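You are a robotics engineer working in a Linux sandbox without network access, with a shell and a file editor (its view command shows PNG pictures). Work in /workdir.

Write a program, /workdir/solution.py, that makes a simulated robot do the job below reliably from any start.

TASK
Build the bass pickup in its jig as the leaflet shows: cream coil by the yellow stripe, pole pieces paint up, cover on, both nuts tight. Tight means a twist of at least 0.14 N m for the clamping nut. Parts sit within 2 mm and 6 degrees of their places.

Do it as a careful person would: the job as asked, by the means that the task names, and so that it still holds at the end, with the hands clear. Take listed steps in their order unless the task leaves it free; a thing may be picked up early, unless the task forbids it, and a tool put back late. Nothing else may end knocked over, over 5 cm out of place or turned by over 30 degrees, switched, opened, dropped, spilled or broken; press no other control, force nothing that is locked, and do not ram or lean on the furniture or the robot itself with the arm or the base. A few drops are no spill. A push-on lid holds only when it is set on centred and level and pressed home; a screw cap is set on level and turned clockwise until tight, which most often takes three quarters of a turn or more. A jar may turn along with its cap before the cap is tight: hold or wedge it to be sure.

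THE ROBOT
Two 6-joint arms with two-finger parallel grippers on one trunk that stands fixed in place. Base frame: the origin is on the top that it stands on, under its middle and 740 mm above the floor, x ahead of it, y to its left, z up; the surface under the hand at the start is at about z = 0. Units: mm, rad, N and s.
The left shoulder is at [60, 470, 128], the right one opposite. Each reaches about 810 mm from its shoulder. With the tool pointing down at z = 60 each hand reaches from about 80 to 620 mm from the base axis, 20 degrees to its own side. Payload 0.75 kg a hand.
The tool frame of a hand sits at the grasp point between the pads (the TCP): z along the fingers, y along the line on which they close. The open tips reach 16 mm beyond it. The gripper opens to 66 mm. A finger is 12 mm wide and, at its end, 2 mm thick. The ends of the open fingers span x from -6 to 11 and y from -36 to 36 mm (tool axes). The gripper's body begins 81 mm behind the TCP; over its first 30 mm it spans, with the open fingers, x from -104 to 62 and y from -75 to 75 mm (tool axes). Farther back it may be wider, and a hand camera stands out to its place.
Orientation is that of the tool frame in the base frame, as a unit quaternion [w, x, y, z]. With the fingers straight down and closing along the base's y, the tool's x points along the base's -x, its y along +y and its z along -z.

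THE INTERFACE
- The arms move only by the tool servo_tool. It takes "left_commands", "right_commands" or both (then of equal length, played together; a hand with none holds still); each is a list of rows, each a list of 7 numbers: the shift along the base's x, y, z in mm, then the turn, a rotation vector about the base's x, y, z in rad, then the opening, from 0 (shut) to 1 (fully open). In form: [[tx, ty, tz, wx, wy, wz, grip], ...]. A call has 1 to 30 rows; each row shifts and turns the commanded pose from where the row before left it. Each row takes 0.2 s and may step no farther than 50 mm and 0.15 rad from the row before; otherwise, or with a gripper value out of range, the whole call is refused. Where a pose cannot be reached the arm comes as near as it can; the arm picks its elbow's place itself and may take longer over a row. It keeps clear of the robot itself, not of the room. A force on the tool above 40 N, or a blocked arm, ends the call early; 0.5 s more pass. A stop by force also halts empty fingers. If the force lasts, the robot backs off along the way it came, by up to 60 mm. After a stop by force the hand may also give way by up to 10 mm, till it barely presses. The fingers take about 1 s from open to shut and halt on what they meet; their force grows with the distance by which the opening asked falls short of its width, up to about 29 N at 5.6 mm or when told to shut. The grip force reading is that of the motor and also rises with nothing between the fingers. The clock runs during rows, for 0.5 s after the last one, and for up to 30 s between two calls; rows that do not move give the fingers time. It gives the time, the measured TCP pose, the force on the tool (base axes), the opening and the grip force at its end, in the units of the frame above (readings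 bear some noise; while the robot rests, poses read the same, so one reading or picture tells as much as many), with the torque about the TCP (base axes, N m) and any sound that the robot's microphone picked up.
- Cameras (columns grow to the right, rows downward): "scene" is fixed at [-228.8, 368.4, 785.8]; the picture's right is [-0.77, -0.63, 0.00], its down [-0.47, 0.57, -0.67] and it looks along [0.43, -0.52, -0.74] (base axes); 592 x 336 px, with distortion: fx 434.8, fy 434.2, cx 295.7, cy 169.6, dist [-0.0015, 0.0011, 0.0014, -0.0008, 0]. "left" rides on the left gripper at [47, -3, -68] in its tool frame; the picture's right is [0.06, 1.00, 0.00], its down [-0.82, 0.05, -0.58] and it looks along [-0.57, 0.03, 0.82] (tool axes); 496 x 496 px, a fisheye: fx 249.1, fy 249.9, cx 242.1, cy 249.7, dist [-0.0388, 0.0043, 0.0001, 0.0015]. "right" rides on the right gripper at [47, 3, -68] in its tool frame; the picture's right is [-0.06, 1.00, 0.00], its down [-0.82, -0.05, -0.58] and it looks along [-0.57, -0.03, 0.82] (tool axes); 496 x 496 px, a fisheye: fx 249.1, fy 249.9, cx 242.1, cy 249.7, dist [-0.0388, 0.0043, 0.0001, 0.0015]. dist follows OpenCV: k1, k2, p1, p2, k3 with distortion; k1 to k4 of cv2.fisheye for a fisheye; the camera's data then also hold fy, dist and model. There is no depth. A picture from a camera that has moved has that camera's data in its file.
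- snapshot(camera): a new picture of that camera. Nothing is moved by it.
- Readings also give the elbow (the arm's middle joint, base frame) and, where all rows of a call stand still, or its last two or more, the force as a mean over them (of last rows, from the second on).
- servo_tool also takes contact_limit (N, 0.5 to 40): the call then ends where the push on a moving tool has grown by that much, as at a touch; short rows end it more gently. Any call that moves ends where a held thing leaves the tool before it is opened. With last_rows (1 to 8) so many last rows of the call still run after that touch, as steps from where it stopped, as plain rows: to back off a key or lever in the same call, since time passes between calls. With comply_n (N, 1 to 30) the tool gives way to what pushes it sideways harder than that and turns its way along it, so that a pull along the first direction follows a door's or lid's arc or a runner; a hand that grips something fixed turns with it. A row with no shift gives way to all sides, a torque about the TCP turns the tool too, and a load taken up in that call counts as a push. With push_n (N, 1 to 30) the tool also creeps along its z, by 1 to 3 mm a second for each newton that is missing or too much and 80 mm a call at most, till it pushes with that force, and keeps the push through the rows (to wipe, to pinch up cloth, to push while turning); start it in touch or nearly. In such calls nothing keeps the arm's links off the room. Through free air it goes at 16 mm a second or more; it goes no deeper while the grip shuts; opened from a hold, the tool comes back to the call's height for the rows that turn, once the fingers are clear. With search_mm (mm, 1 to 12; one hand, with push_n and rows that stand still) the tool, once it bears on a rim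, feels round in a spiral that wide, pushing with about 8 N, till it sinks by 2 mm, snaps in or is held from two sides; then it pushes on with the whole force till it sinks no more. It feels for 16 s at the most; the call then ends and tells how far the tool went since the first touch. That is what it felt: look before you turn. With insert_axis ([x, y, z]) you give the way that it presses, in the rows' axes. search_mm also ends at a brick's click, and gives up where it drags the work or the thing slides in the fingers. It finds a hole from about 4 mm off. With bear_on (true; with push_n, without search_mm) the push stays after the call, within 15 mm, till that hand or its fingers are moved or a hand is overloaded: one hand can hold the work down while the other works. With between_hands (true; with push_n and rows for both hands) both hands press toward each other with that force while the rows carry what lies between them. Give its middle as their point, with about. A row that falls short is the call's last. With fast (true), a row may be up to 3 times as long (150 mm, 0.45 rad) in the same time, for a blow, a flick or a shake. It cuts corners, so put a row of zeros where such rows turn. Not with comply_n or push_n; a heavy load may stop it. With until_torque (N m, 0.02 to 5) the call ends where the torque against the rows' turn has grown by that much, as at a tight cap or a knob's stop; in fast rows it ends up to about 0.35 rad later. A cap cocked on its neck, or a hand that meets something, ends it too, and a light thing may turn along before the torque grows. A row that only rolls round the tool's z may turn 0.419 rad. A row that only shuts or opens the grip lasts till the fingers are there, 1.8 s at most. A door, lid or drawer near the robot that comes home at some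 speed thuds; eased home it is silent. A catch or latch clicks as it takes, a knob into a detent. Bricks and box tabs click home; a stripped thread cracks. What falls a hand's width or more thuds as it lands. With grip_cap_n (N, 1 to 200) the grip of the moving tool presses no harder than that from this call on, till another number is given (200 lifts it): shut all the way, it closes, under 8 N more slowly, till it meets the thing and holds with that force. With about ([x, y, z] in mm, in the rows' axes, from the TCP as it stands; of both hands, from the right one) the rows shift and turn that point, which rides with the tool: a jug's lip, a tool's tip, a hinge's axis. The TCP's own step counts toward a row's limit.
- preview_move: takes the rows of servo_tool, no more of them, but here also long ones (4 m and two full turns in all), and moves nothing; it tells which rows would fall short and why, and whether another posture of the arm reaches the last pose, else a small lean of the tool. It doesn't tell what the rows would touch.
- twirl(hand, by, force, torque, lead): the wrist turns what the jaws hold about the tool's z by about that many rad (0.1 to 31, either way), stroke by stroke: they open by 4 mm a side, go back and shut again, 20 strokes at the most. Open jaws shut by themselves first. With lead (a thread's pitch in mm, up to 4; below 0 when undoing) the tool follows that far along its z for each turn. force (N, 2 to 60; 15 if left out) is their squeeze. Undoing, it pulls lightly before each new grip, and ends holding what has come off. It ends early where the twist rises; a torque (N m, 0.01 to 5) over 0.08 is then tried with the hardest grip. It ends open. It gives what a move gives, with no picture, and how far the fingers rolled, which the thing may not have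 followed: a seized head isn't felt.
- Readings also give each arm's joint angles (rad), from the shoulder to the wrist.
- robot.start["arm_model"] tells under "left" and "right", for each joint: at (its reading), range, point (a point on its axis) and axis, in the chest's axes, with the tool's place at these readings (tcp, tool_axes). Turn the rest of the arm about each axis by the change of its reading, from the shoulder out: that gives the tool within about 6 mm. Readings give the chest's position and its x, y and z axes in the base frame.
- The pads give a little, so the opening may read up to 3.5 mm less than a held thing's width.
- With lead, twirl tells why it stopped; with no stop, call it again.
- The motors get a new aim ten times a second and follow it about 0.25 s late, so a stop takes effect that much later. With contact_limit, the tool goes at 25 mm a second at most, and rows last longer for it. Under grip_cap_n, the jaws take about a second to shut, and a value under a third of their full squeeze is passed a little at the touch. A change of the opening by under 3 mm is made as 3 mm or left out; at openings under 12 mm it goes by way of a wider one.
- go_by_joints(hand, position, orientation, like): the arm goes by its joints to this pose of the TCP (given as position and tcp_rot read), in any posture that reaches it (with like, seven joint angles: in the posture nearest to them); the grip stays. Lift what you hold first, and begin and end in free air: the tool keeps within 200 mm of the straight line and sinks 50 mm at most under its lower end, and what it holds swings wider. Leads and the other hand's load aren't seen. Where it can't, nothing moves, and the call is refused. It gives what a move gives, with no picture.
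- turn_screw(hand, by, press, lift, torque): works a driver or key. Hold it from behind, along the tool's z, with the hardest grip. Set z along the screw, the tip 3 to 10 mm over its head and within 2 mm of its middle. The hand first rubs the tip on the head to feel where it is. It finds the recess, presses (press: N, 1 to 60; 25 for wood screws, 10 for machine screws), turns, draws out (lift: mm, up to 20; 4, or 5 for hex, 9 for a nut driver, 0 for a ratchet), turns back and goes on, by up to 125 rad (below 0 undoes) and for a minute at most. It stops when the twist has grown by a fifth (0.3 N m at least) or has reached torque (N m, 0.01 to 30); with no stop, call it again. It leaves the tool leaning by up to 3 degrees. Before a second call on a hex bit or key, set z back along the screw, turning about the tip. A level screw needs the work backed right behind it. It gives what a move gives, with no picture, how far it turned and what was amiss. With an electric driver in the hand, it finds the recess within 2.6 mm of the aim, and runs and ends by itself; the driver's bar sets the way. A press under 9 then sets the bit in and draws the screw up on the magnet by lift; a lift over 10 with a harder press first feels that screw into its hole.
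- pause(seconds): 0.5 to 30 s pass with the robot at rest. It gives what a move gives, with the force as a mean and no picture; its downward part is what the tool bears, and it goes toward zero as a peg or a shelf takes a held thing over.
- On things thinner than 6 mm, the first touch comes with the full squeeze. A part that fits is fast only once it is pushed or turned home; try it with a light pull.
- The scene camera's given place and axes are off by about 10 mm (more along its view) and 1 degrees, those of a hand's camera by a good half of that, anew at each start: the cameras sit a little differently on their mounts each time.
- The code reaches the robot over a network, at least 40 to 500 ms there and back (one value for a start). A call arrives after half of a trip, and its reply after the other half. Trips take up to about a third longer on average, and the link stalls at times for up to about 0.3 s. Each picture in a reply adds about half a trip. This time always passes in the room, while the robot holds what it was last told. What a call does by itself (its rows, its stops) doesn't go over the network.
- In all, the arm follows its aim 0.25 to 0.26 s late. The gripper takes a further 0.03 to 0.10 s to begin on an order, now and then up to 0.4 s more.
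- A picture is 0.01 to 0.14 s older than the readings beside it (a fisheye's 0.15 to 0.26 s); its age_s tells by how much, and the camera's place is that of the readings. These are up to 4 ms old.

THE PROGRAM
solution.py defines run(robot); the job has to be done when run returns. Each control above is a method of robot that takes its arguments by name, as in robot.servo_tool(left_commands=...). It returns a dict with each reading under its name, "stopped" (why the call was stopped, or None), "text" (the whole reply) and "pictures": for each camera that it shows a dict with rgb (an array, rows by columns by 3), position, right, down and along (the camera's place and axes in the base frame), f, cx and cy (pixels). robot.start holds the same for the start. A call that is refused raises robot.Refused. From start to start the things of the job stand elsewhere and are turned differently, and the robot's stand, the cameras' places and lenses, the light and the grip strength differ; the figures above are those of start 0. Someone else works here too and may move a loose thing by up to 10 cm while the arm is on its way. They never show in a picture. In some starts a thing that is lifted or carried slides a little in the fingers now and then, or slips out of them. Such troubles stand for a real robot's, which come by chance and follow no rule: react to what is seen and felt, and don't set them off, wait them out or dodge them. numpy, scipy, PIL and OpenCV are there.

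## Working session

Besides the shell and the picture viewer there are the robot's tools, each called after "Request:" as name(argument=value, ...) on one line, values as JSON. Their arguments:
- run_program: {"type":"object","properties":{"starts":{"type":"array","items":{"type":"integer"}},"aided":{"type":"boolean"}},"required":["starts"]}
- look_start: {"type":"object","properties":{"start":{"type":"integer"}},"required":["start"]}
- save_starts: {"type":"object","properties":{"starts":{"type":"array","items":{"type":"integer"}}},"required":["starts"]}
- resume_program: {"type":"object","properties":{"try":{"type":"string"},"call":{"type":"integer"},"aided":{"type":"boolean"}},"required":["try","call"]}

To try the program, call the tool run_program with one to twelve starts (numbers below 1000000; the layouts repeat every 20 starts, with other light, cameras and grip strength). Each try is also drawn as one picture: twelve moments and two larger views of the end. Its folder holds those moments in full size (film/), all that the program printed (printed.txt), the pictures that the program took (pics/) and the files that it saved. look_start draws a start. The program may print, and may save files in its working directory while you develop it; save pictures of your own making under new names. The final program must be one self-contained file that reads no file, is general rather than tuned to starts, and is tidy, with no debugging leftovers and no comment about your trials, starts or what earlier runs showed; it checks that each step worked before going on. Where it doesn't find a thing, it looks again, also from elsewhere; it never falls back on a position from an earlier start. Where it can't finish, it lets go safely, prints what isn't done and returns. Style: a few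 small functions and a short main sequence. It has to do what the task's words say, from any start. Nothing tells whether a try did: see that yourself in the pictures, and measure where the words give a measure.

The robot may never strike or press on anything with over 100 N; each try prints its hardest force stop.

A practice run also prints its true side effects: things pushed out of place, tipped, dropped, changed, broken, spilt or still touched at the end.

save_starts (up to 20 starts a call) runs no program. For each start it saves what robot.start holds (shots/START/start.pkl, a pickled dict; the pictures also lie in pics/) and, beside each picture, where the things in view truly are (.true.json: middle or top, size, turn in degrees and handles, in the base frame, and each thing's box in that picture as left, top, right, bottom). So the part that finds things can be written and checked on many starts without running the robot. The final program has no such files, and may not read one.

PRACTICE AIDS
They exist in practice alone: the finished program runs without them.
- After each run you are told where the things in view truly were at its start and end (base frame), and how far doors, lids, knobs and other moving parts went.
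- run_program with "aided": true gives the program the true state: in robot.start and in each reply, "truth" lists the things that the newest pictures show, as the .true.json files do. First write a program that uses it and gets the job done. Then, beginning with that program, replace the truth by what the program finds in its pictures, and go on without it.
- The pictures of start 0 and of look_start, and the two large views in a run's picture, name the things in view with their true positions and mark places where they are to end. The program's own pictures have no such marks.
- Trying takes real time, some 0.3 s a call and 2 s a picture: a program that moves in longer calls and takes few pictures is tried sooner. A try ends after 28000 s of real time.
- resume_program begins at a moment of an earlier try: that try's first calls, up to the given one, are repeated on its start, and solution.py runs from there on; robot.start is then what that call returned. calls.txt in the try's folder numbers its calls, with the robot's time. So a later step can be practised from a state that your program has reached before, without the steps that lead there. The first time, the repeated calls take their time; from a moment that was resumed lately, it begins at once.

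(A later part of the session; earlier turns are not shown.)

```bash
cd /workdir; cat src/c_shapes.py src/d_vision.py
```

```text
# -------------------------------------------------------------------- shapes

BOTH = (-1, 1)
BLOCK_TOP, STUD_TOP, STUD_Y = 28.0, 45.0, 63.0
PLATE_TOP, COIL_X, COIL_TOP, HOLE_YS = 2.0, 16.5, 12.0, (-28.5, -9.5, 9.5, 28.5)
POLE_LENGTH, NUT_LENGTH, RACK_FLOOR = 20.0, 30.0, 4.0


class Shape:
    """A thing's edges, for fitting it to pictures, and the boxes and drums that it fills."""

    def __init__(self):
        self.points, self.tangents = np.zeros((0, 3)), np.zeros((0, 3))
        self.boxes, self.drums, self.outlined = [], [], []

    def add(self, points, tangents):
        self.points, self.tangents = np.vstack([self.points, points]), np.vstack([self.tangents, tangents])

    def line(self, a, b, count):
        self.add(np.linspace(a, b, count + 2)[1:-1], np.tile(unit(np.subtract(b, a)), (count, 1)))

    def ring(self, x, y, z, radius, count=14):
        way = circle(count)
        self.add([x, y, z] + radius * way, np.cross(Z, way))

    def outline(self, x0, x1, y0, y1, z):
        for y in (y0, y1):
            self.line((x0, y, z), (x1, y, z), int((x1 - x0) / 4) + 2)
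        for x in (x0, x1):
            self.line((x, y0, z), (x, y1, z), int((y1 - y0) / 4) + 2)

    def block(self, half_x, half_y, top):
        self.outline(-half_x, half_x, -half_y, half_y, top)
        self.boxes.append(np.array([[-half_x, -half_y, 0], [half_x, half_y, top]]))

    def drum(self, radius, bottom, top, count=20):
        self.ring(0, 0, top, radius, count)
        self.ring(0, 0, bottom, radius, count)
        self.drums.append((radius, bottom, top))
        self.outlined.append((radius, bottom, top))

    def edges(self, eye):
        """Edge points and their directions, with the drums' outlines as seen from the eye."""
        points, tangents = [self.points], [self.tangents]
        for radius, bottom, top in self.outlined:
            spread = np.arccos(min(radius / (np.hypot(*eye[:2]) + 1e-9), 1))
            for angle in np.arctan2(eye[1], eye[0]) + spread * np.array(BOTH):
                side = radius * np.cos(angle), radius * np.sin(angle)
                points.append(np.linspace([*side, bottom], [*side, top], 9)[1:-1])
                tangents.append(np.tile(Z, (7, 1)))
        return np.vstack(points), np.vstack(tangents)

    def hides(self, eye, points, margin=-0.15):
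        """Which points the thing hides from the eye."""
        ray = points - eye + 1e-9
        hidden = np.zeros(len(points), bool)
        for low, high in self.boxes:
            a, b = (low - margin - eye) / ray, (high + margin - eye) / ray
            enter, leave = np.minimum(a, b).max(1), np.maximum(a, b).min(1)
            hidden |= (enter < leave) & (enter < 1) & (leave > 0)
        for radius, bottom, top in self.drums:
            square, half = (ray[:, :2] ** 2).sum(1), ray[:, :2] @ eye[:2]
            root = np.sqrt(np.maximum(half ** 2 - square * (eye[:2] @ eye[:2] - (radius + margin) ** 2), 0))
            a, b = (bottom - margin - eye[2]) / ray[:, 2], (top + margin - eye[2]) / ray[:, 2]
            enter = np.maximum((-half - root) / square, np.minimum(a, b))
            leave = np.minimum((-half + root) / square, np.maximum(a, b))
            hidden |= (enter < leave) & (enter < 1) & (leave > 0)
        return hidden

    def distance(self, points):
        """How far points lie outside the thing."""
        gaps = [np.abs(points - (low + high) / 2) - (high - low) / 2 for low, high in self.boxes]
        gaps += [np.c_[np.hypot(points[:, 0], points[:, 1]) - radius, np.abs(points[:, 2] - (low + top) / 2) - (top - low) / 2]
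                 for radius, low, top in self.drums]
        return np.min([np.linalg.norm(np.maximum(gap, 0), axis=1) + np.minimum(gap.max(1), 0) for gap in gaps], 0)

    def solids(self):
        """The corner points of each convex piece."""
        return [np.array(list(itertools.product(*box.T))) for box in self.boxes] + [
            np.vstack([radius * circle(16) + z * Z for z in ends]) for radius, *ends in self.drums]

    def corners(self):
        return np.vstack(self.solids())

    def size(self):
        return np.ptp(self.corners, axis=0)


def circle(count):
    angles = np.arange(count) * 2 * np.pi / count
    return np.c_[np.cos(angles), np.sin(angles), np.zeros(count)]


def make_shapes():
    """All shapes stand on z = 0 with their length along y; poles and nuts have their axis along z."""
    shapes = {name: Shape() for name in ("jig", "rack", "stand", "plate", "coil", "cover", "pole", "nut")}
    jig, rack, stand, plate, coil, cover, pole, nut = shapes.values()
    jig.block(48.8, 93.6, 15.5)
    jig.block(18.8, 77.5, BLOCK_TOP)
    jig.outline(-47.0, -36.7, -40, 40, 17.4)
    rack.block(35.9, 67.4, 12.2)
    stand.block(18, 50, 14)
    plate.block(28.4, 73, PLATE_TOP)
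    coil.block(9.1, 46, COIL_TOP)
    cover.block(28.6, 50.1, 19.1)
    cover.boxes.append(np.array([[-11.1, -73.2, 0], [11.1, 73.2, 2]]))
    for y in HOLE_YS:
        coil.ring(0, y, COIL_TOP, 4.65)
    for end in BOTH:
        plate.ring(0, end * STUD_Y, PLATE_TOP, 2.8)
        coil.ring(0, end * 40, COIL_TOP, 1.95, 8)
        cover.ring(0, end * STUD_Y, 2, 2.76)
        cover.line((-11.1, end * 73.2, 2), (11.1, end * 73.2, 2), 8)
        for side in BOTH:
            jig.ring(side * 39.9, end * 84.7, 17.8, 3.35, 10)
            plate.ring(side * COIL_X, end * 40, 8.6, 1.4, 6)
            cover.line((side * 11.1, end * 50.1, 2), (side * 11.1, end * 73.2, 2), 8)
            for y in (9.5, 28.5):
                cover.ring(side * COIL_X, end * y, 19.1, 5.1)
            for y in (15, 45):
                rack.ring(side * 16, end * y, 12.2, 5.34, 10)
    pole.drum(4.5, 0, 9.6, 12)
    pole.drum(4.55, 9.6, POLE_LENGTH, 28)
    nut.drum(5.5, 0, 20, 12)
    nut.drum(11.8, 20, NUT_LENGTH, 28)
    return shapes


SHAPES = make_shapes()


def finger_edges(width):
    """The sharp edges of both fingers, in the tool frame."""
    fingers = Shape()
    for side in BOTH:
        near, far, far_root, outer, outer_root = (np.array([[7.76, 0, 16], [-1.43, -0.1, 15.9], [-23.5, 6.1, -45.2], [
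            8.49, 1.4, 16], [17.9, 22.5, -31.4]]) + width / 2 * Y) * [1, side, 1]
        fingers.line(near, far, 8)
        fingers.line(far, far_root, 24)
        fingers.line(outer, outer_root, 24)
    return fingers


def finger_slices(width, side, count):
    """The corners of one finger's cross-sections from its tip to its root, in the tool frame."""
    depths, far, near, inner, outer = np.array([[-72, -30, 26, 9, 45], [-44, -23.5, 26, 6.1, 31], [
        -36.7, -20.5, 19, 5.3, 25], [16, -1.5, 8.5, 0, 1.8]]).T
    return np.array([[(np.interp(z, depths, x), side * (width / 2 + np.interp(z, depths, y)), z)
                      for x in (far, near) for y in (inner, outer)] for z in np.linspace(16, -72, count)])


@functools.cache
def gripper_points(width):
    """Points that outline the gripper and the wrist, in the tool frame."""
    fingers = [finger_slices(width, side, 19).reshape(-1, 3) for side in BOTH]
    body = [(x, y, z) for x in np.linspace(-104, 62, 7) for y in np.linspace(-75, 75, 5) for z in (-81, -111)]
    camera = [(x, y, -62) for x in (40, 62) for y in (-18, 18)]
    return np.vstack(fingers + [body, camera] + [50 * circle(8) - depth * Z for depth in (160, 220)])


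def robot_bodies(arms):
    """The camera mast and the arms' feet, as (shape, pose)."""
    foot, tube, base = Shape(), Shape(), Shape()
    foot.drums, tube.drums = [(50, 0, 44), (40, 44, 90)], [(26, 0, 600)]
    base.drums, base.boxes = [(104, 0, 22), (58, 0, 190)], [np.array([[-190, -50, 0], [0, 50, 60]])]
    return [(foot, np.eye(4)), (tube, shift(z=70) @ turn(Y, -16))] + [(base, shift(*arm.points[0, :2])) for arm in arms]


# -------------------------------------------------------------------- vision


def camera_pose(picture):
    return axes_pose([picture["right"], picture["down"], picture["along"]], picture["position"])


class View:
    """A hand camera's picture, with the posture in which it was taken."""

    def __init__(self, arm, picture):
        self.arm, self.q, self.width = arm, arm.q, arm.width
        self.focal, self.centre = np.array([picture["f"], picture["fy"]]), np.array([picture["cx"], picture["cy"]])
        self.lens = np.r_[picture["dist"][::-1], 1]
        self.image = cv2.GaussianBlur(picture["rgb"].astype(np.float32), (0, 0), 0.7)
        self.rim = cv2.circle(np.zeros(self.image.shape[:2], np.uint8), self.centre.astype(int).tolist(), 265, 1, -1) > 0
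        self.update()

    def update(self):
        """Place the camera by the arm's present calibration and mask out the fingers."""
        self.tool = self.arm.true_pose(self.q)
        self.camera = self.tool @ self.arm.mount()
        pieces = [piece for side in BOTH for slices in [finger_slices(self.width, side, 13)]
                  for piece in np.concatenate([slices[1:], slices[:-1]], 1)]
        fingers = self.silhouette(pieces, inv(self.arm.mount()))
        self.usable = self.rim & (cv2.dilate(fingers.astype(np.uint8), np.ones((5, 5), np.uint8)) == 0)

    def project(self, points):
        across = np.hypot(points[..., 0], points[..., 1]) + 1e-9
        angle = np.arctan2(across, points[..., 2])
        return points[..., :2] * (angle * np.polyval(self.lens, angle ** 2) / across)[..., None] * self.focal + self.centre

    def ground(self, pixels, z):
        """Where the pixels' rays meet the level z."""
        flat = (pixels - self.centre) / self.focal
        bent = angle = np.linalg.norm(flat, axis=-1) + 1e-9
        for _ in range(6):
            angle = bent / np.polyval(self.lens, angle ** 2)
        rays = np.c_[flat * (np.sin(angle) / bent)[:, None], np.cos(angle)] @ self.camera[:3, :3].T
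        return self.camera[:3, 3] + rays * ((z - self.camera[2, 3]) / np.minimum(rays[:, 2], -1e-3))[:, None]

    def sample(self, pixels, image=None):
        pixels = np.asarray(pixels, np.float32).reshape(len(pixels), -1, 2)
        image = self.image if image is None else image.astype(np.float32)
        return cv2.remap(image, pixels[..., 0], pixels[..., 1], cv2.INTER_LINEAR)

    def silhouette(self, solids, T):
        mask = np.zeros(self.rim.shape, np.uint8)
        for corners in solids:
            cv2.fillConvexPoly(mask, cv2.convexHull(np.int32(self.project(apply(T, corners)) * 8)), 1, shift=3)
        return mask > 0

    def tints(self):
        """Log red and blue over green, and log brightness, each against the mat's."""
        light = np.log(self.image + 8)
        tints = np.dstack([light[..., 0] - light[..., 1], light[..., 2] - light[..., 1], light.mean(2)])
        green = self.usable & (tints[..., 0] < -0.08) & (tints[..., 1] < -0.1)
        return np.moveaxis(tints - np.median(tints[green if green.any() else self.rim], 0), 2, 0)

    def match(self, shape, T, reach, others):
        """For each visible edge point, the nearest strong edge across it within reach (pixels)."""
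        eye = inv(T)[:3, 3]
        points, tangents = shape.edges(eye)
        pixels = self.project(apply(T, points))
        shown = ~shape.hides(eye, points) & (self.sample(pixels, self.usable)[:, 0] > 0.99)
        for other, place in others:
            shown &= ~other.hides(inv(place)[:3, 3], apply(inv(place) @ T, points), 0.7)
        if shown.sum() < 10:
            return None
        points, pixels = points[shown], pixels[shown]
        along = unit(self.project(apply(T, points + 0.1 * tangents[shown])) - pixels)
        across, steps = along[:, ::-1] * [-1, 1], np.arange(-reach - 1, reach + 1.1, 0.5)
        line = pixels[:, None] + steps[:, None] * across[:, None]
        profile = sum(self.sample(line + offset * along[:, None]) for offset in (-0.8, 0, 0.8)) / 3
        slope = np.linalg.norm(profile[:, 2:] - profile[:, :-2], axis=-1)
        before, middle, after, steps = slope[:, :-2], slope[:, 1:-1], slope[:, 2:], steps[2:-2]
        merit = ((middle >= after) & (middle > before)) * np.minimum(middle, 25) * np.exp(-(steps / reach) ** 2)
        best = np.arange(len(points)), merit.argmax(1)
        bend = np.minimum(before[best] - 2 * middle[best] + after[best], -1e-6)
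        offset = steps[best[1]] + 0.5 * np.clip(0.5 * (before[best] - after[best]) / bend, -1, 1)
        return points, pixels + offset[:, None] * across, across, np.clip((middle[best] - 2) / 8, 0, 1) * (merit[best] > 0)

    def fit(self, shape, start, play, reaches=(8, 5, 3, 2, 2), others=()):
        """Fit a shape's pose in the camera frame to the picture's edges.

        play is how far (mm, rad; in the shape's frame) it may be from start. others hide it."""
        T, prior = start, np.diag(1 / np.square(play))
        for reach in reaches:
            found = self.match(shape, T, reach, others)
            if found is None:
                return Fit(start, np.float64(0), 0, np.diag(np.square(play)))
            points, pixels, across, strength = found
            for power in (1, 1, 2):
                seen = apply(T, points)
                error = ((self.project(seen) - pixels) * across).sum(1)
                slope = ((self.project(seen[:, None] + 1e-3 * T[:3, :3].T) - pixels[:, None]) * across[:, None]).sum(2)
                slope = (slope - error[:, None]) / 1e-3
                J = np.c_[slope, np.cross(points, slope)]
                weight = strength / (1 + (4 * error / reach) ** 2) ** power
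                H = J.T @ (J * weight[:, None]) + prior
                T = T @ motion(-np.linalg.solve(H, J.T @ (weight * error) + prior @ between(np.eye(4), inv(start) @ T)))
        good = (strength > 0.2) & (np.abs(error) < 0.8)
        return Fit(T, good.mean(), good.sum(), np.linalg.inv(H))


Fit = collections.namedtuple("Fit", "pose score count spread")
```

```bash
cd /workdir; cat src/e_finding.py
```

```text
# ------------------------------------------------- finding things, calibrating

KINDS = {"cream": "coil", "black": "coil", "red": "pole", "blue": "pole"}
ROUND = ("pole", "nut")
REST_HEIGHT = {"jig": 0, "rack": 0, "plate": 14, "coil": 0, "cover": 0}
# How far a pose may be off, in mm and rad along and about its own axes.
FREE = [15, 15, 15, 0.1, 0.1, 0.2]
ON_TABLE = [8, 8, 0.8, 0.005, 0.005, 0.2]
STANDING, LYING = [4, 4, 0.6, 0.004, 0.004, 0.001], [0.8, 4, 4, 0.2, 0.01, 0.001]
ERROR_SIZES = np.r_[np.radians([1, 0.7, 0.7, 2, 2, 1.5, 0.15]), 7, 7, 7, np.radians([0.7] * 3)]

Sight = collections.namedtuple("Sight", "view name fit")


class Thing:
    def __init__(self, kind, place):
        self.kind, self.pose, self.name = kind, place, KINDS.get(kind, kind)
        self.shape, self.done = SHAPES[self.name], False

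    @property
    def middle(self):
        return apply(self.pose, self.shape.size * Z / 2)

    @property
    def top(self):
        return apply(self.pose, self.shape.corners)[:, 2].max()

    @property
    def upright(self):
        return self.pose[2, 2] > 0.9

    def covers(self, point, margin):
        """Whether a point lies over or under the thing."""
        return self.shape.distance(apply(inv(self.pose), [[*point[:2], self.pose[2, 3] + 1]]))[0] < margin


def blobs(mask, least):
    """The pixels (column, row) of each connected patch."""
    count, labels, stats, _ = cv2.connectedComponentsWithStats(mask.astype(np.uint8))
    return [np.argwhere(labels == label)[:, ::-1] for label in range(1, count) if stats[label, 4] >= least]


def colour_masks(view):
    red, blue, light = view.tints()
    masks = {"any": np.hypot(red, blue) > 0.17, "teal": (blue > 0.1) & (blue < 0.35) & (red < -0.05),
             "red": (red > 0.58) & (blue > -0.15), "blue": (blue > 0.34) & (red < 0.15), "nut": (blue < -0.22) & (red > 0.15),
             "bare": (np.hypot(red, blue) > 0.12) | (light < -0.3)}
    return {name: mask & view.usable for name, mask in masks.items()}


def sight_fingers(view):
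    """Where the fingers are in the camera frame, which shows how the camera is mounted."""
    shape, usable, view.usable = finger_edges(view.width), view.usable, view.rim
    grey = view.image.mean(2)
    strength = cv2.GaussianBlur(np.minimum(np.hypot(*np.gradient(grey)), 10) * (cv2.erode(grey, np.ones((5, 5))) < 70), (0, 0), 1.5)
    start = inv(view.arm.nominal_mount)
    offsets = np.array(list(itertools.product(np.arange(-16, 16.1, 1.6), repeat=3)))
    merit = view.sample(view.project(apply(start, shape.points[::2]) + offsets[:, None]), strength).sum(1)
    fits = [view.fit(shape, shift(*offset) @ start, [8, 8, 8, 0.015, 0.015, 0.015]) for offset in offsets[np.argsort(-merit)[:30]]]
    view.usable = usable
    return Sight(view, "fingers", max(fits, key=lambda fit: fit.count))


def sight_flat(view, name, mask, play):
    """Fits of a flat-lying shape to those patches of the mask that have about its size."""
    shape, z, sights = SHAPES[name], REST_HEIGHT[name], []
    size = shape.size
    for pixels in blobs(mask, 120):
        middle, sides, angle = cv2.minAreaRect(np.float32(view.ground(pixels, z + size[2] * 0.6)[:, :2]))
        if not (0.75 < max(sides) / size[1] < 1.3 and -10 < min(sides) - size[0] < 10 + size[2]):
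            continue
        start = inv(view.camera) @ shift(*middle, z) @ turn(Z, angle + 90 * (sides[0] > sides[1]))
        fit = max((view.fit(shape, start @ turn(Z, spin) @ shift(x, y), play, (10, 6, 4, 2, 2))
                   for spin in ((0, 180) if name == "jig" else (0,)) for x, y in ((0, 0), (5, 0), (-5, 0), (0, 8), (0, -8))),
                  key=lambda fit: fit.count)
        if fit.score > 0.72 and fit.count > 0.55 * len(shape.points):
            sights.append(Sight(view, name, fit))
    return sights


def calibrate(arms, jig, sights):
    """Fit both arms' errors and the jig's place to all sights. The jig stays put, and all else lies level."""
    weights = []
    for _, name, fit in sights:
        noise = {"fingers": [0.02] * 3 + [1e-4] * 3, "jig": [0.3] * 3 + [1e-3] * 3}.get(name, [99, 99, 0.4, 1e-3, 1e-3, 9])
        weights.append(np.linalg.cholesky(np.linalg.inv(fit.spread + np.diag(np.square(noise)))).T)

    def misses(x):
        errors, result = dict(zip(arms, x[3:].reshape(-1, 13) * ERROR_SIZES)), [x[3:]]
        cameras = {view: view.arm.true_pose(view.q, errors[view.arm]) @ view.arm.mount(errors[view.arm])
                   for view in {sight.view for sight in sights}}
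        for (view, name, fit), weight in zip(sights, weights):
            seen = (view.arm.mount(errors[view.arm]) if name == "fingers" else cameras[view]) @ fit.pose
            known = (np.eye(4) if name == "fingers" else shift(*x[:2]) @ turn(Z, x[2]) if name == "jig"
                     else levelled(seen, REST_HEIGHT[name]))
            result.append(weight @ between(np.eye(4), inv(seen) @ known))
        return np.concatenate(result)

    start = np.concatenate([jig.pose[:2, 3], [heading(jig.pose[:3, 0])]] + [arm.errors / ERROR_SIZES for arm in arms])
    x = least_squares(misses, start, loss="soft_l1", f_scale=2, ftol=1e-4, max_nfev=25).x
    jig.pose = shift(*x[:2]) @ turn(Z, x[2])
    for arm, errors in zip(arms, x[3:].reshape(-1, 13)):
        arm.errors = errors * ERROR_SIZES
    return misses(x)


COUNTS = {"red": 4, "blue": 4, "nut": 2}
PITS = {"rack": RACK_FLOOR, "coil": 0}
COLOURED = {"pole": (SHAPES["pole"].solids()[1:], 15 * Z), "nut": (SHAPES["nut"].solids(), 18 * Z)}


def lying(name, angle):
    """A pole or a nut on its side, with its middle over the origin and its top end toward the angle."""
    radius, _, length = SHAPES[name].drums[-1]
    return shift(z=min(radius, 11)) @ turn(Z, angle) @ turn(Y, 90) @ shift(z=-length / 2)


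def level(things, point):
    """The height of the surface under a point."""
    return max([0] + [thing.pose[2, 3] + high[2] for thing in things for low, high in thing.shape.boxes
                      if (np.abs(apply(inv(thing.pose), point)[:2]) < high[:2]).all()])


def attitudes(name, flat):
    """The ways in which a pole or a nut can rest, each with the height of the surface there and how odd it is."""
    ways = [np.eye(4), shift(z=SHAPES[name].size[2]) @ turn(X, 180)] + [lying(name, angle) for angle in range(0, 360, 20)]
    levels = {0} | {round(thing.pose[2, 3] + high[2]) for thing in flat for _, high in thing.shape.boxes}
    pits = {(round(thing.pose[2, 3] + PITS[thing.name]), round(thing.top)) for thing in flat if thing.name in PITS and name == "pole"}
    return ([(shift(z=z) @ way, z, 0.12 * (z > 0) + 0.05 * (way[2, 2] < -0.9)) for z in levels for way in ways]
            + [(shift(z=floor), rim, 0) for floor, rim in pits])


def play_of(name, place):
    return ON_TABLE if name not in ROUND else STANDING if abs(place[2, 2]) > 0.9 else LYING


def overlap(view, masks, kind, place):
    """How well a pole or a nut at this place agrees with a view's colours; None if it is out of sight."""
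    name, T = KINDS.get(kind, kind), inv(view.camera) @ place
    outlines = [view.project(apply(T, corners)) for corners in COLOURED[name][0]]
    low, high = np.int32(np.vstack(outlines).min(0)) - 4, np.int32(np.vstack(outlines).max(0)) + 6
    window = np.s_[low[1]:high[1], low[0]:high[0]]
    if low.min() < 0 or high.max() > len(view.rim) or (high - low).max() < 16:
        return None
    mask, usable, drawn = masks[kind][window], view.usable[window], np.zeros((high - low)[::-1], np.uint8)
    for outline in outlines:
        cv2.fillConvexPoly(drawn, cv2.convexHull(np.int32((outline - low) * 8)), 1, shift=3)
    if usable[drawn > 0].mean() < 0.8:
        return None
    bare = view.sample(view.project(apply(T, np.linspace(2 * Z, 7 * Z, 4))), masks["bare"]).mean()
    return (mask & (drawn > 0)).sum() / (mask | (drawn > 0) & usable).sum() * (0.75 + 0.25 * bare)


def spot_small(views, masks, kind, ground, flat, known):
    """The poles of one colour, or the nuts, whose places agree with all views and are not known yet."""
    name, found = KINDS.get(kind, kind), [(np.inf, place) for place in known]
    shape, centre, rests = SHAPES[name], COLOURED[name][1], attitudes(name, flat)

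    def agreement(place):
        scores = [overlap(view, masks[view], kind, place) for view in views]
        scores = sorted((score for score in scores if score is not None), reverse=True)
        count = max(2, round(0.6 * len(scores)))
        return sum(scores[:count]) / count

    patches = [(view, pixels) for view in views for pixels in blobs(masks[view][kind], 12 if name == "pole" else 60)]
    for view, pixels in sorted(patches, key=lambda patch: -len(patch[1])):
        pixel = pixels.mean(0)[None]
        spot = view.ground(pixel, 12)[0]
        area = len(pixels) * np.sum((spot - view.camera[:3, 3]) ** 2) / view.focal.prod()
        if area > {"pole": 400, "nut": 1200}[name] or ground.room(spot[None])[0] < 2 or any(
                np.linalg.norm(view.ground(pixel, other[2])[0] - other) < shape.size[0] / 2 + 4
                for other in (apply(T, centre) for _, T in found)):
            continue
        middles = {z: view.ground(pixel, z)[0] for z in {apply(rest, centre)[2].round() for rest, _, _ in rests}}
        levels = {z: level(flat, middle) for z, middle in middles.items()}
        places = [(shift(*(middles[z] - apply(rest, centre))[:2]) @ rest, odd) for rest, surface, odd in rests
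                  for z in [apply(rest, centre)[2].round()] if abs(levels[z] - surface) < 1.5]
        choices = []
        for score, place, odd in sorted(((agreement(T) - odd, T, odd) for T, odd in places), key=lambda choice: -choice[0])[:5]:
            if score > 0.33:
                fit = view.fit(shape, inv(view.camera) @ place, play_of(name, place), (5, 3, 2, 2))
                choices.append((agreement(view.camera @ fit.pose) + 0.3 * fit.score - odd, view.camera @ fit.pose))
        score, place = max(choices, key=lambda choice: choice[0], default=(0, None))
        if score > 0.63 and all(np.linalg.norm(apply(place, centre) - apply(T, centre)) > shape.size[0] for _, T in found):
            found.append((score, place))
    return [Thing(kind, place) for _, place in sorted(found, key=lambda choice: -choice[0])[len(known):COUNTS[kind]]]


def spot_flat(views, masks):
    """The rack, the baseplate, the coils and the cover, each from the view that shows it best."""
    things = []
    sights = [sight for view in views for name in ("rack", "plate", "cover", "coil")
              for sight in sight_flat(view, name, masks[view]["any"], [8, 8, 2, 0.02, 0.02, 0.2])]
    for view, name, fit in sorted(sights, key=lambda sight: np.linalg.norm(sight.fit.pose[:3, 3]) / sight.fit.score ** 4):
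        fit, kind = view.fit(SHAPES[name], fit.pose, ON_TABLE, (2,)), name
        if name == "coil":
            face = view.project(apply(fit.pose, [(0, y, COIL_TOP) for y in (-19, 0, 19)]))
            kind = "cream" if np.median(view.sample(face, view.tints()[2])) > 0.25 else "black"
        thing = Thing(kind, levelled(view.camera @ fit.pose, REST_HEIGHT[name]))
        if not any(other.covers(thing.middle, 5) for other in things):
            things.append(thing)
    return things


class Ground:
    """A map of what stands ahead of the robot and is too big to be a part: the leaflet and the mat's rim."""

    CELL, CORNER, SIZE = 4.0, np.array([180, -700]), (150, 350)

    def __init__(self):
        self.cells = np.c_[np.argwhere(np.ones(self.SIZE)) * self.CELL + self.CORNER, np.zeros(np.prod(self.SIZE))]
        self.open, self.distance = self.cells[:, 0] < 200, np.full(self.SIZE, 999.0)

    def add(self, views, masks, things):
        for view in views:
            seen = apply(inv(view.camera), self.cells)
            bare = cv2.morphologyEx(np.uint8(view.usable & ~masks[view]["any"] & (view.tints()[2] > -0.8)),
                                    cv2.MORPH_OPEN, np.ones((7, 7), np.uint8))
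            shown = view.sample(view.project(seen).reshape(*self.SIZE, 2), bare).ravel() > 0.9
            self.open |= shown & (np.linalg.norm(seen, axis=1) < 600)
        for thing in things:
            self.open |= thing.shape.distance(apply(inv(thing.pose), self.cells + thing.pose[2, 3] * Z)) < 14
        taken = cv2.morphologyEx(np.uint8(~self.open).reshape(self.SIZE), cv2.MORPH_OPEN,
                                 cv2.getStructuringElement(cv2.MORPH_ELLIPSE, (15, 15)))
        labels = cv2.connectedComponents(taken)[1]
        taken &= np.isin(labels, labels[-1])
        self.distance = self.CELL * (cv2.distanceTransform(1 - taken, cv2.DIST_L2, 5) - cv2.distanceTransform(taken, cv2.DIST_L2, 5))

    def room(self, points):
        """How far points lie from those things, which lean back as the leaflet does."""
        feet = points[:, :2] - 0.45 * points[:, 2:] * [1, 0]
        index = np.int32(np.round((feet - self.CORNER) / self.CELL))
        inside = np.clip(index, 0, np.subtract(self.SIZE, 1))
        return self.distance[inside[:, 0], inside[:, 1]] + self.CELL * np.maximum(-index[:, 0], 0)
```

```bash
cd /workdir; cat src/f_bench.py src/g_plans.py
```

```text
# ------------------------------------------------------- the bench as a whole

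SURVEY = [(200, 380, 190, 0), (160, 230, 190, -100), (170, 230, 190, 170), (190, 230, 190, 0), (190, 60, 190, 0)]
FAR_SURVEY = [(330, 130, 170, 20), (350, 300, 170, -20)]
JIG_VIEWS = [(30, 110, 0, 0), (60, 110, -90, 0), (20, 110, -45, 15), (20, 110, 80, -15), (30, 120, 20, -20)]


class Bench:
    """Both arms and what is known of the things on the table."""

    def __init__(self, robot):
        self.robot, self.arms = robot, [Arm(robot, hand) for hand in ("left", "right")]
        self.bodies, self.ground, self.things, self.jig = robot_bodies(self.arms), Ground(), [], None

    def look(self, arm):
        return View(arm, self.robot.snapshot(camera=arm.hand)["pictures"][arm.hand])

    def margins(self, T, width, things=()):
        """The gripper's distance at T from the table and each obstacle, in units of the least that feels safe."""
        points = gripper_points(width)
        safe, points = 2 + 0.1 * (16 - points[:, 2]), apply(T, points)
        near = [(thing.shape, thing.pose) for thing in things if np.linalg.norm(thing.pose[:3, 3] - T[:3, 3]) < 300]
        gaps = [points[:, 2], self.ground.room(points)] + [shape.distance(apply(inv(place), points))
                                                           for shape, place in self.bodies + near]
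        return (np.array(gaps) / safe).min(1)

    def lowest(self, arm, T):
        """The height of the lowest point of the gripper and its load."""
        load = [] if arm.held is None else [apply(arm.load, arm.held.shape.corners)]
        return apply(T, np.vstack([gripper_points(arm.opening)] + load))[:, 2].min()

    def above(self, arm, T, extra=0):
        """T, raised till the gripper and its load pass over everything on the table."""
        floor = max([STUD_TOP] + [thing.top for thing in self.things if thing is not arm.held]) + 14 + extra
        return shift(z=max(floor - self.lowest(arm, T), 0)) @ T

    def routes(self, arm, goal):
        """Ways to the goal posture as lists of postures: up, across and down, the low and direct ones first."""
        for extra in (0, 25, 60):
            over = [arm.solve(self.above(arm, arm.true_pose(q), extra), q) for q in (arm.q, goal)]
            if any(q is None for q in over):
                continue
            yield [*over, goal]
            for x, y in ((220, 220), (260, 300)):
                hub = [arm.solve(pose(T[:3, :3], (x, arm.side * y, T[2, 3])), q) for q in over for T in [arm.true_pose(q)]]
                if all(q is not None for q in hub):
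                    yield [over[0], *hub, over[1], goal]

    def travel(self, arm, T):
        """Take the tool, and what it holds, to T by a way that keeps clear of everything."""
        goal, best = arm.posture(T), (0.3, None)
        for route in self.routes(arm, goal) if goal is not None else ():
            legs = [arm.line(a, b) for a, b in zip([arm.q] + route, route)]
            if any(leg is None for leg in legs):
                continue
            across = [arm.true_pose(q) for leg in legs[1:-1] for q in leg][:-1]
            room = min([min(self.margins(P, arm.opening)[1:].min(), 4 - (self.above(arm, P) - P)[2, 3] / 2) for P in across], default=4)
            best = max(best, (room, legs), key=lambda option: option[0])
            if room > 2:
                break
        if best[1] is None:
            raise Trouble("no clear way leads to a pose")
        for leg in best[1]:
            if np.abs(leg[-1] - arm.q).max() > 0.012 and arm.follow(leg, rest=1):
                raise Trouble("the arm met something on its way")

    def park(self, arm):
        self.travel(arm, shift(230, arm.side * 400, 220) @ DOWN)

    def use(self, arm):
        """Get the other arm out of this one's way."""
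        other = self.arms[1 - self.arms.index(arm)]
        if other.side * other.tool[1, 3] < 380 or other.tool[2, 3] < 190:
            self.park(other)

    def views(self, arm, poses):
        """Pictures from as many of the tool poses as can be reached safely."""
        self.use(arm)
        views = []
        for T in poses:
            if self.margins(T, arm.opening, self.things).min() > 1.5 and arm.posture(T) is not None:
                self.travel(arm, T)
                arm.send([], rest=3)
                views.append(self.look(arm))
        return views

    def survey(self, arm, stations, twist=0):
        return self.views(arm, [shift(x, arm.side * y, z) @ turn(Z, arm.side * angle + twist) @ DOWN for x, y, z, angle in stations])

    def take_stock(self, views, middle=np.zeros(3), radius=np.inf):
        """Replace what is known of the loose things round a point with what these views show."""
        def within(thing):
            return np.linalg.norm((thing.middle - middle)[:2]) < radius

        masks = {view: colour_masks(view) for view in views}
        self.things = [thing for thing in self.things if thing.done or not within(thing)]
        for thing in spot_flat(views, masks):
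            if within(thing) and not any(other.name == thing.name and other.covers(thing.middle, 5) for other in self.things):
                self.things.append(thing)
        flat = [thing for thing in self.things if thing.name not in ROUND]
        self.ground.add(views, masks, flat)
        for kind in COUNTS:
            known = [thing.pose for thing in self.things if thing.kind == kind]
            self.things += filter(within, spot_small(views, masks, kind, self.ground, flat, known))
        for thing in self.things:
            thing.done |= thing.name == "rack"

    def inspect(self, point, radius):
        """Look at a place from close by, and take stock there."""
        arm = min(self.arms, key=lambda arm: np.linalg.norm(point - arm.points[0]))
        arm.opening = FULL_OPENING
        bearing, distance = heading(point - arm.points[0]), np.linalg.norm((point - arm.points[0])[:2])
        base = shift(*point[:2], 85) @ turn(Z, bearing) @ shift(-10) @ turn(Y, -np.clip((distance - 480) / 4, 0, 30))
        self.take_stock(self.views(arm, [base @ turn(Z, angle) @ DOWN for angle in (-80, 0, 80, 160)]), point, radius)

    def explore(self):
        """Find the jig, calibrate both arms on it and take stock of the parts."""
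        for arm in self.arms:
            arm.anchor()
            arm.follow(arm.line(arm.q, arm.posture(shift(230, *arm.tool[1:3, 3]) @ DOWN)))
        views, sights = [], []
        for arm in self.arms:
            own = self.survey(arm, SURVEY)
            sights.append(max((sight_fingers(view) for view in own[-3:]), key=lambda sight: sight.fit.count))
            arm.errors[7:] = between(np.eye(4), inv(arm.nominal_mount @ sights[-1].fit.pose))
            for twist in (None, 40, -40):
                own += [] if twist is None else self.survey(arm, SURVEY, twist)
                seen = self.sight_jig(own)
                if seen:
                    break
            else:
                raise Trouble("the jig is nowhere to be seen")
            best = max(seen, key=lambda sight: sight.fit.count)
            self.jig = Thing("jig", levelled(best.view.camera @ best.fit.pose, 0))
            x, y = self.jig.pose[:2, 3]
            close = self.views(arm, [shift(x, y + arm.side * side, z) @ turn(Z, arm.side * angle) @ turn(Y, -lean) @ DOWN
                                     for side, z, angle, lean in JIG_VIEWS])
            sights += seen + self.sight_jig(close)
            views += own + close
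        calibrate(self.arms, self.jig, sights)
        for view in views:
            view.update()
        self.ground.add(views, {view: colour_masks(view) for view in views}, [self.jig])
        views += [view for arm in self.arms[::-1] for view in self.survey(arm, FAR_SURVEY)]
        for view in views:
            mask = colour_masks(view)["any"]
            sights += [Sight(view, name, view.fit(SHAPES[name], sight.fit.pose, FREE, (2,))) for name in ("rack", "plate", "cover")
                       for sight in sight_flat(view, name, mask, [8, 8, 3, 0.02, 0.02, 0.2]) if sight.fit.score > 0.82]
        calibrate(self.arms, self.jig, sights)
        for view in views:
            view.update()
        self.jig.done, self.things = True, [self.jig]
        self.take_stock(views)
        for plate in [thing for thing in self.things if thing.name == "plate"]:
            self.things.append(Thing("stand", levelled(plate.pose, 0)))
            self.things[-1].done = True

    @staticmethod
    def sight_jig(views):
        for view in views:
            view.update()
        return [sight for view in views for sight in sight_flat(view, "jig", colour_masks(view)["teal"], FREE)]


# ------------------------------------------------------------- choosing grips

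GRIP_WIDTH = {"plate": 57, "cover": 57, "coil": 18, "pole": 9, "nut": 22}
GRIP_OPENING = {"plate": 66, "cover": 66, "coil": 34, "pole": 22, "nut": 38}
LET_GO = 7
DETOUR = 20  # the cost of setting a part down and taking it anew
TIP_HEIGHT = {"plate": -4, "cover": 7, "coil": 3}
# For each angle between the tool and a round thing's axis: the height of the grip and how far the tips go past it.
ROUND_GRIPS = {"pole": {0: (17, 3.5), 10: (17, 3), 20: (17, 2.5), 30: (17, 2), 40: (10, 0.3), 90: (11, 3), 135: (11, 0.3)},
               "nut": {0: (25, 5), 15: (25, 4), 45: (25, 4), 90: (25, 6), 135: (22, 4)}}

Move = collections.namedtuple("Move", "cost arm grip source target")


def grips(name, angles):
    """Tool poses in a thing's frame at these angles to its axis, each with a cost for leaning."""
    if name not in ROUND:
        return [((lean / 10) ** 2, shift(z=TIP_HEIGHT[name] + abs(lean) / 12) @ turn(X, lean) @ turn(Z, 90) @ DOWN @ shift(-3, 0, -16))
                for lean in (0, 15, -15, 30, -30)]
    return [((angle / 10) ** 2 * (angle < 35), shift(z=height) @ turn(Y, -angle) @ turn(Z, flip) @ DOWN
             @ shift(-3, 0, depth - 16))
            for angle, (height, depth) in ROUND_GRIPS[name].items() if angles[0] <= angle <= angles[1] for flip in (0, 180)[:1 + (angle > 0)]]


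def spun(thing, place, angles):
    """A thing's pose turned about the vertical through its middle."""
    middle = apply(place, thing.shape.size * Z / 2)
    return [shift(*middle) @ turn(Z, angle) @ shift(*-middle) @ place for angle in angles]


def alike(thing, place):
    """The poses that can't be told from this one."""
    if thing.name not in ROUND:
        return spun(thing, place, (0, 180))
    return spun(thing, place, range(0, 360, 15)) if abs(place[2, 2]) > 0.9 else [place]


def easiest(bench, arm, thing, places, grip, opening):
    """Of these places of a thing, the one at which the grip is least awkward, with its cost."""
    others, best = [other for other in bench.things if other is not thing], (np.inf, None)
    reaches = [np.linalg.norm(apply(place @ grip, -200 * Z)[:2] - arm.points[0, :2]) for place in places]
    for place, reach in zip(places, reaches):
        far = (max(reach - 490, 0) / 20) ** 2 + (max(230 - reach, 0) / 20) ** 2
        if reach > 600 or far > best[0]:
            continue
        margins = bench.margins(place @ grip, opening, others)
        cost = far + np.sum(np.maximum(3 - margins[1:], 0) ** 2) + (1 + (place @ grip)[0, 0]) / 10
        q = arm.posture(place @ grip) if margins[0] > 0 and margins[1:].min() > 0.4 and cost < best[0] else None
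        if q is not None:
            cost += np.sum(np.square([max(0.6 - q[4], 0) * 6, max(abs(q[5]) - 2.5, 0) * 3, q[5] / 4]))
            best = min(best, (cost, place), key=lambda option: option[0])
    return best


def best_move(bench, thing, sources, targets, angles):
    """The least awkward way to take a thing at one of the sources and put it at one of the targets."""
    best = Move(np.inf, *[None] * 4)
    for cost, grip in sorted(grips(thing.name, angles), key=lambda option: option[0]):
        for arm in bench.arms if cost < best.cost else ():
            taking, source = easiest(bench, arm, thing, sources, grip, GRIP_OPENING[thing.name])
            if cost + taking < best.cost:
                putting, target = easiest(bench, arm, thing, targets, grip, GRIP_WIDTH[thing.name] + LET_GO)
                best = min(best, Move(cost + taking + putting, arm, grip, source, target), key=lambda move: move.cost)
    return best


def free_spots(bench, thing, near):
    """Places on the table with room for a thing, those closest to near first."""
    spots = np.array([(x, y, 5.0) for x in range(130, 420, 40) for y in range(-320, 321, 40)])
    obstacles = bench.bodies + [(other.shape, other.pose) for other in bench.things if other is not thing]
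    room = np.min([bench.ground.room(spots) - 20] + [shape.distance(apply(inv(place), spots)) for shape, place in obstacles], 0)
    spots = spots[room > thing.shape.size.max() / 2 + 25]
    return [shift(x, y) for x, y, _ in sorted(spots, key=lambda spot: np.linalg.norm(spot - near))]


def next_move(bench, thing, seat):
    """A part's move into its seat, or else to a free spot and an attitude from which it gets there more easily."""
    sources, seats, seating = alike(thing, thing.pose), alike(thing, seat), (0, 0 if thing.name == "nut" else 30)
    best = best_move(bench, thing, sources, seats, seating) if thing.upright else Move(np.inf, *[None] * 4)
    for spot in free_spots(bench, thing, (seat[:3, 3] + thing.middle) / 2)[:24]:
        standing = spun(thing, spot, range(0, 360, 15))
        onward = DETOUR + (best_move(bench, thing, standing, seats, seating).cost if best.cost > DETOUR else 0)
        if onward < best.cost:
            first = best_move(bench, thing, sources, standing, (0, 30) if thing.upright else (35, 50))
            best = min(best, first._replace(cost=first.cost + onward), key=lambda move: move.cost)
        if onward + DETOUR < best.cost and thing.name in ROUND and not thing.upright:
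            second = best_move(bench, thing, spun(thing, spot @ lying(thing.name, 0), range(0, 360, 30)), standing, (35, 50))
            first = best_move(bench, thing, sources, [second.source], (90, 135)) if second.arm else second
            best = min(best, first._replace(cost=first.cost + second.cost + onward + DETOUR), key=lambda move: move.cost)
    return best
```

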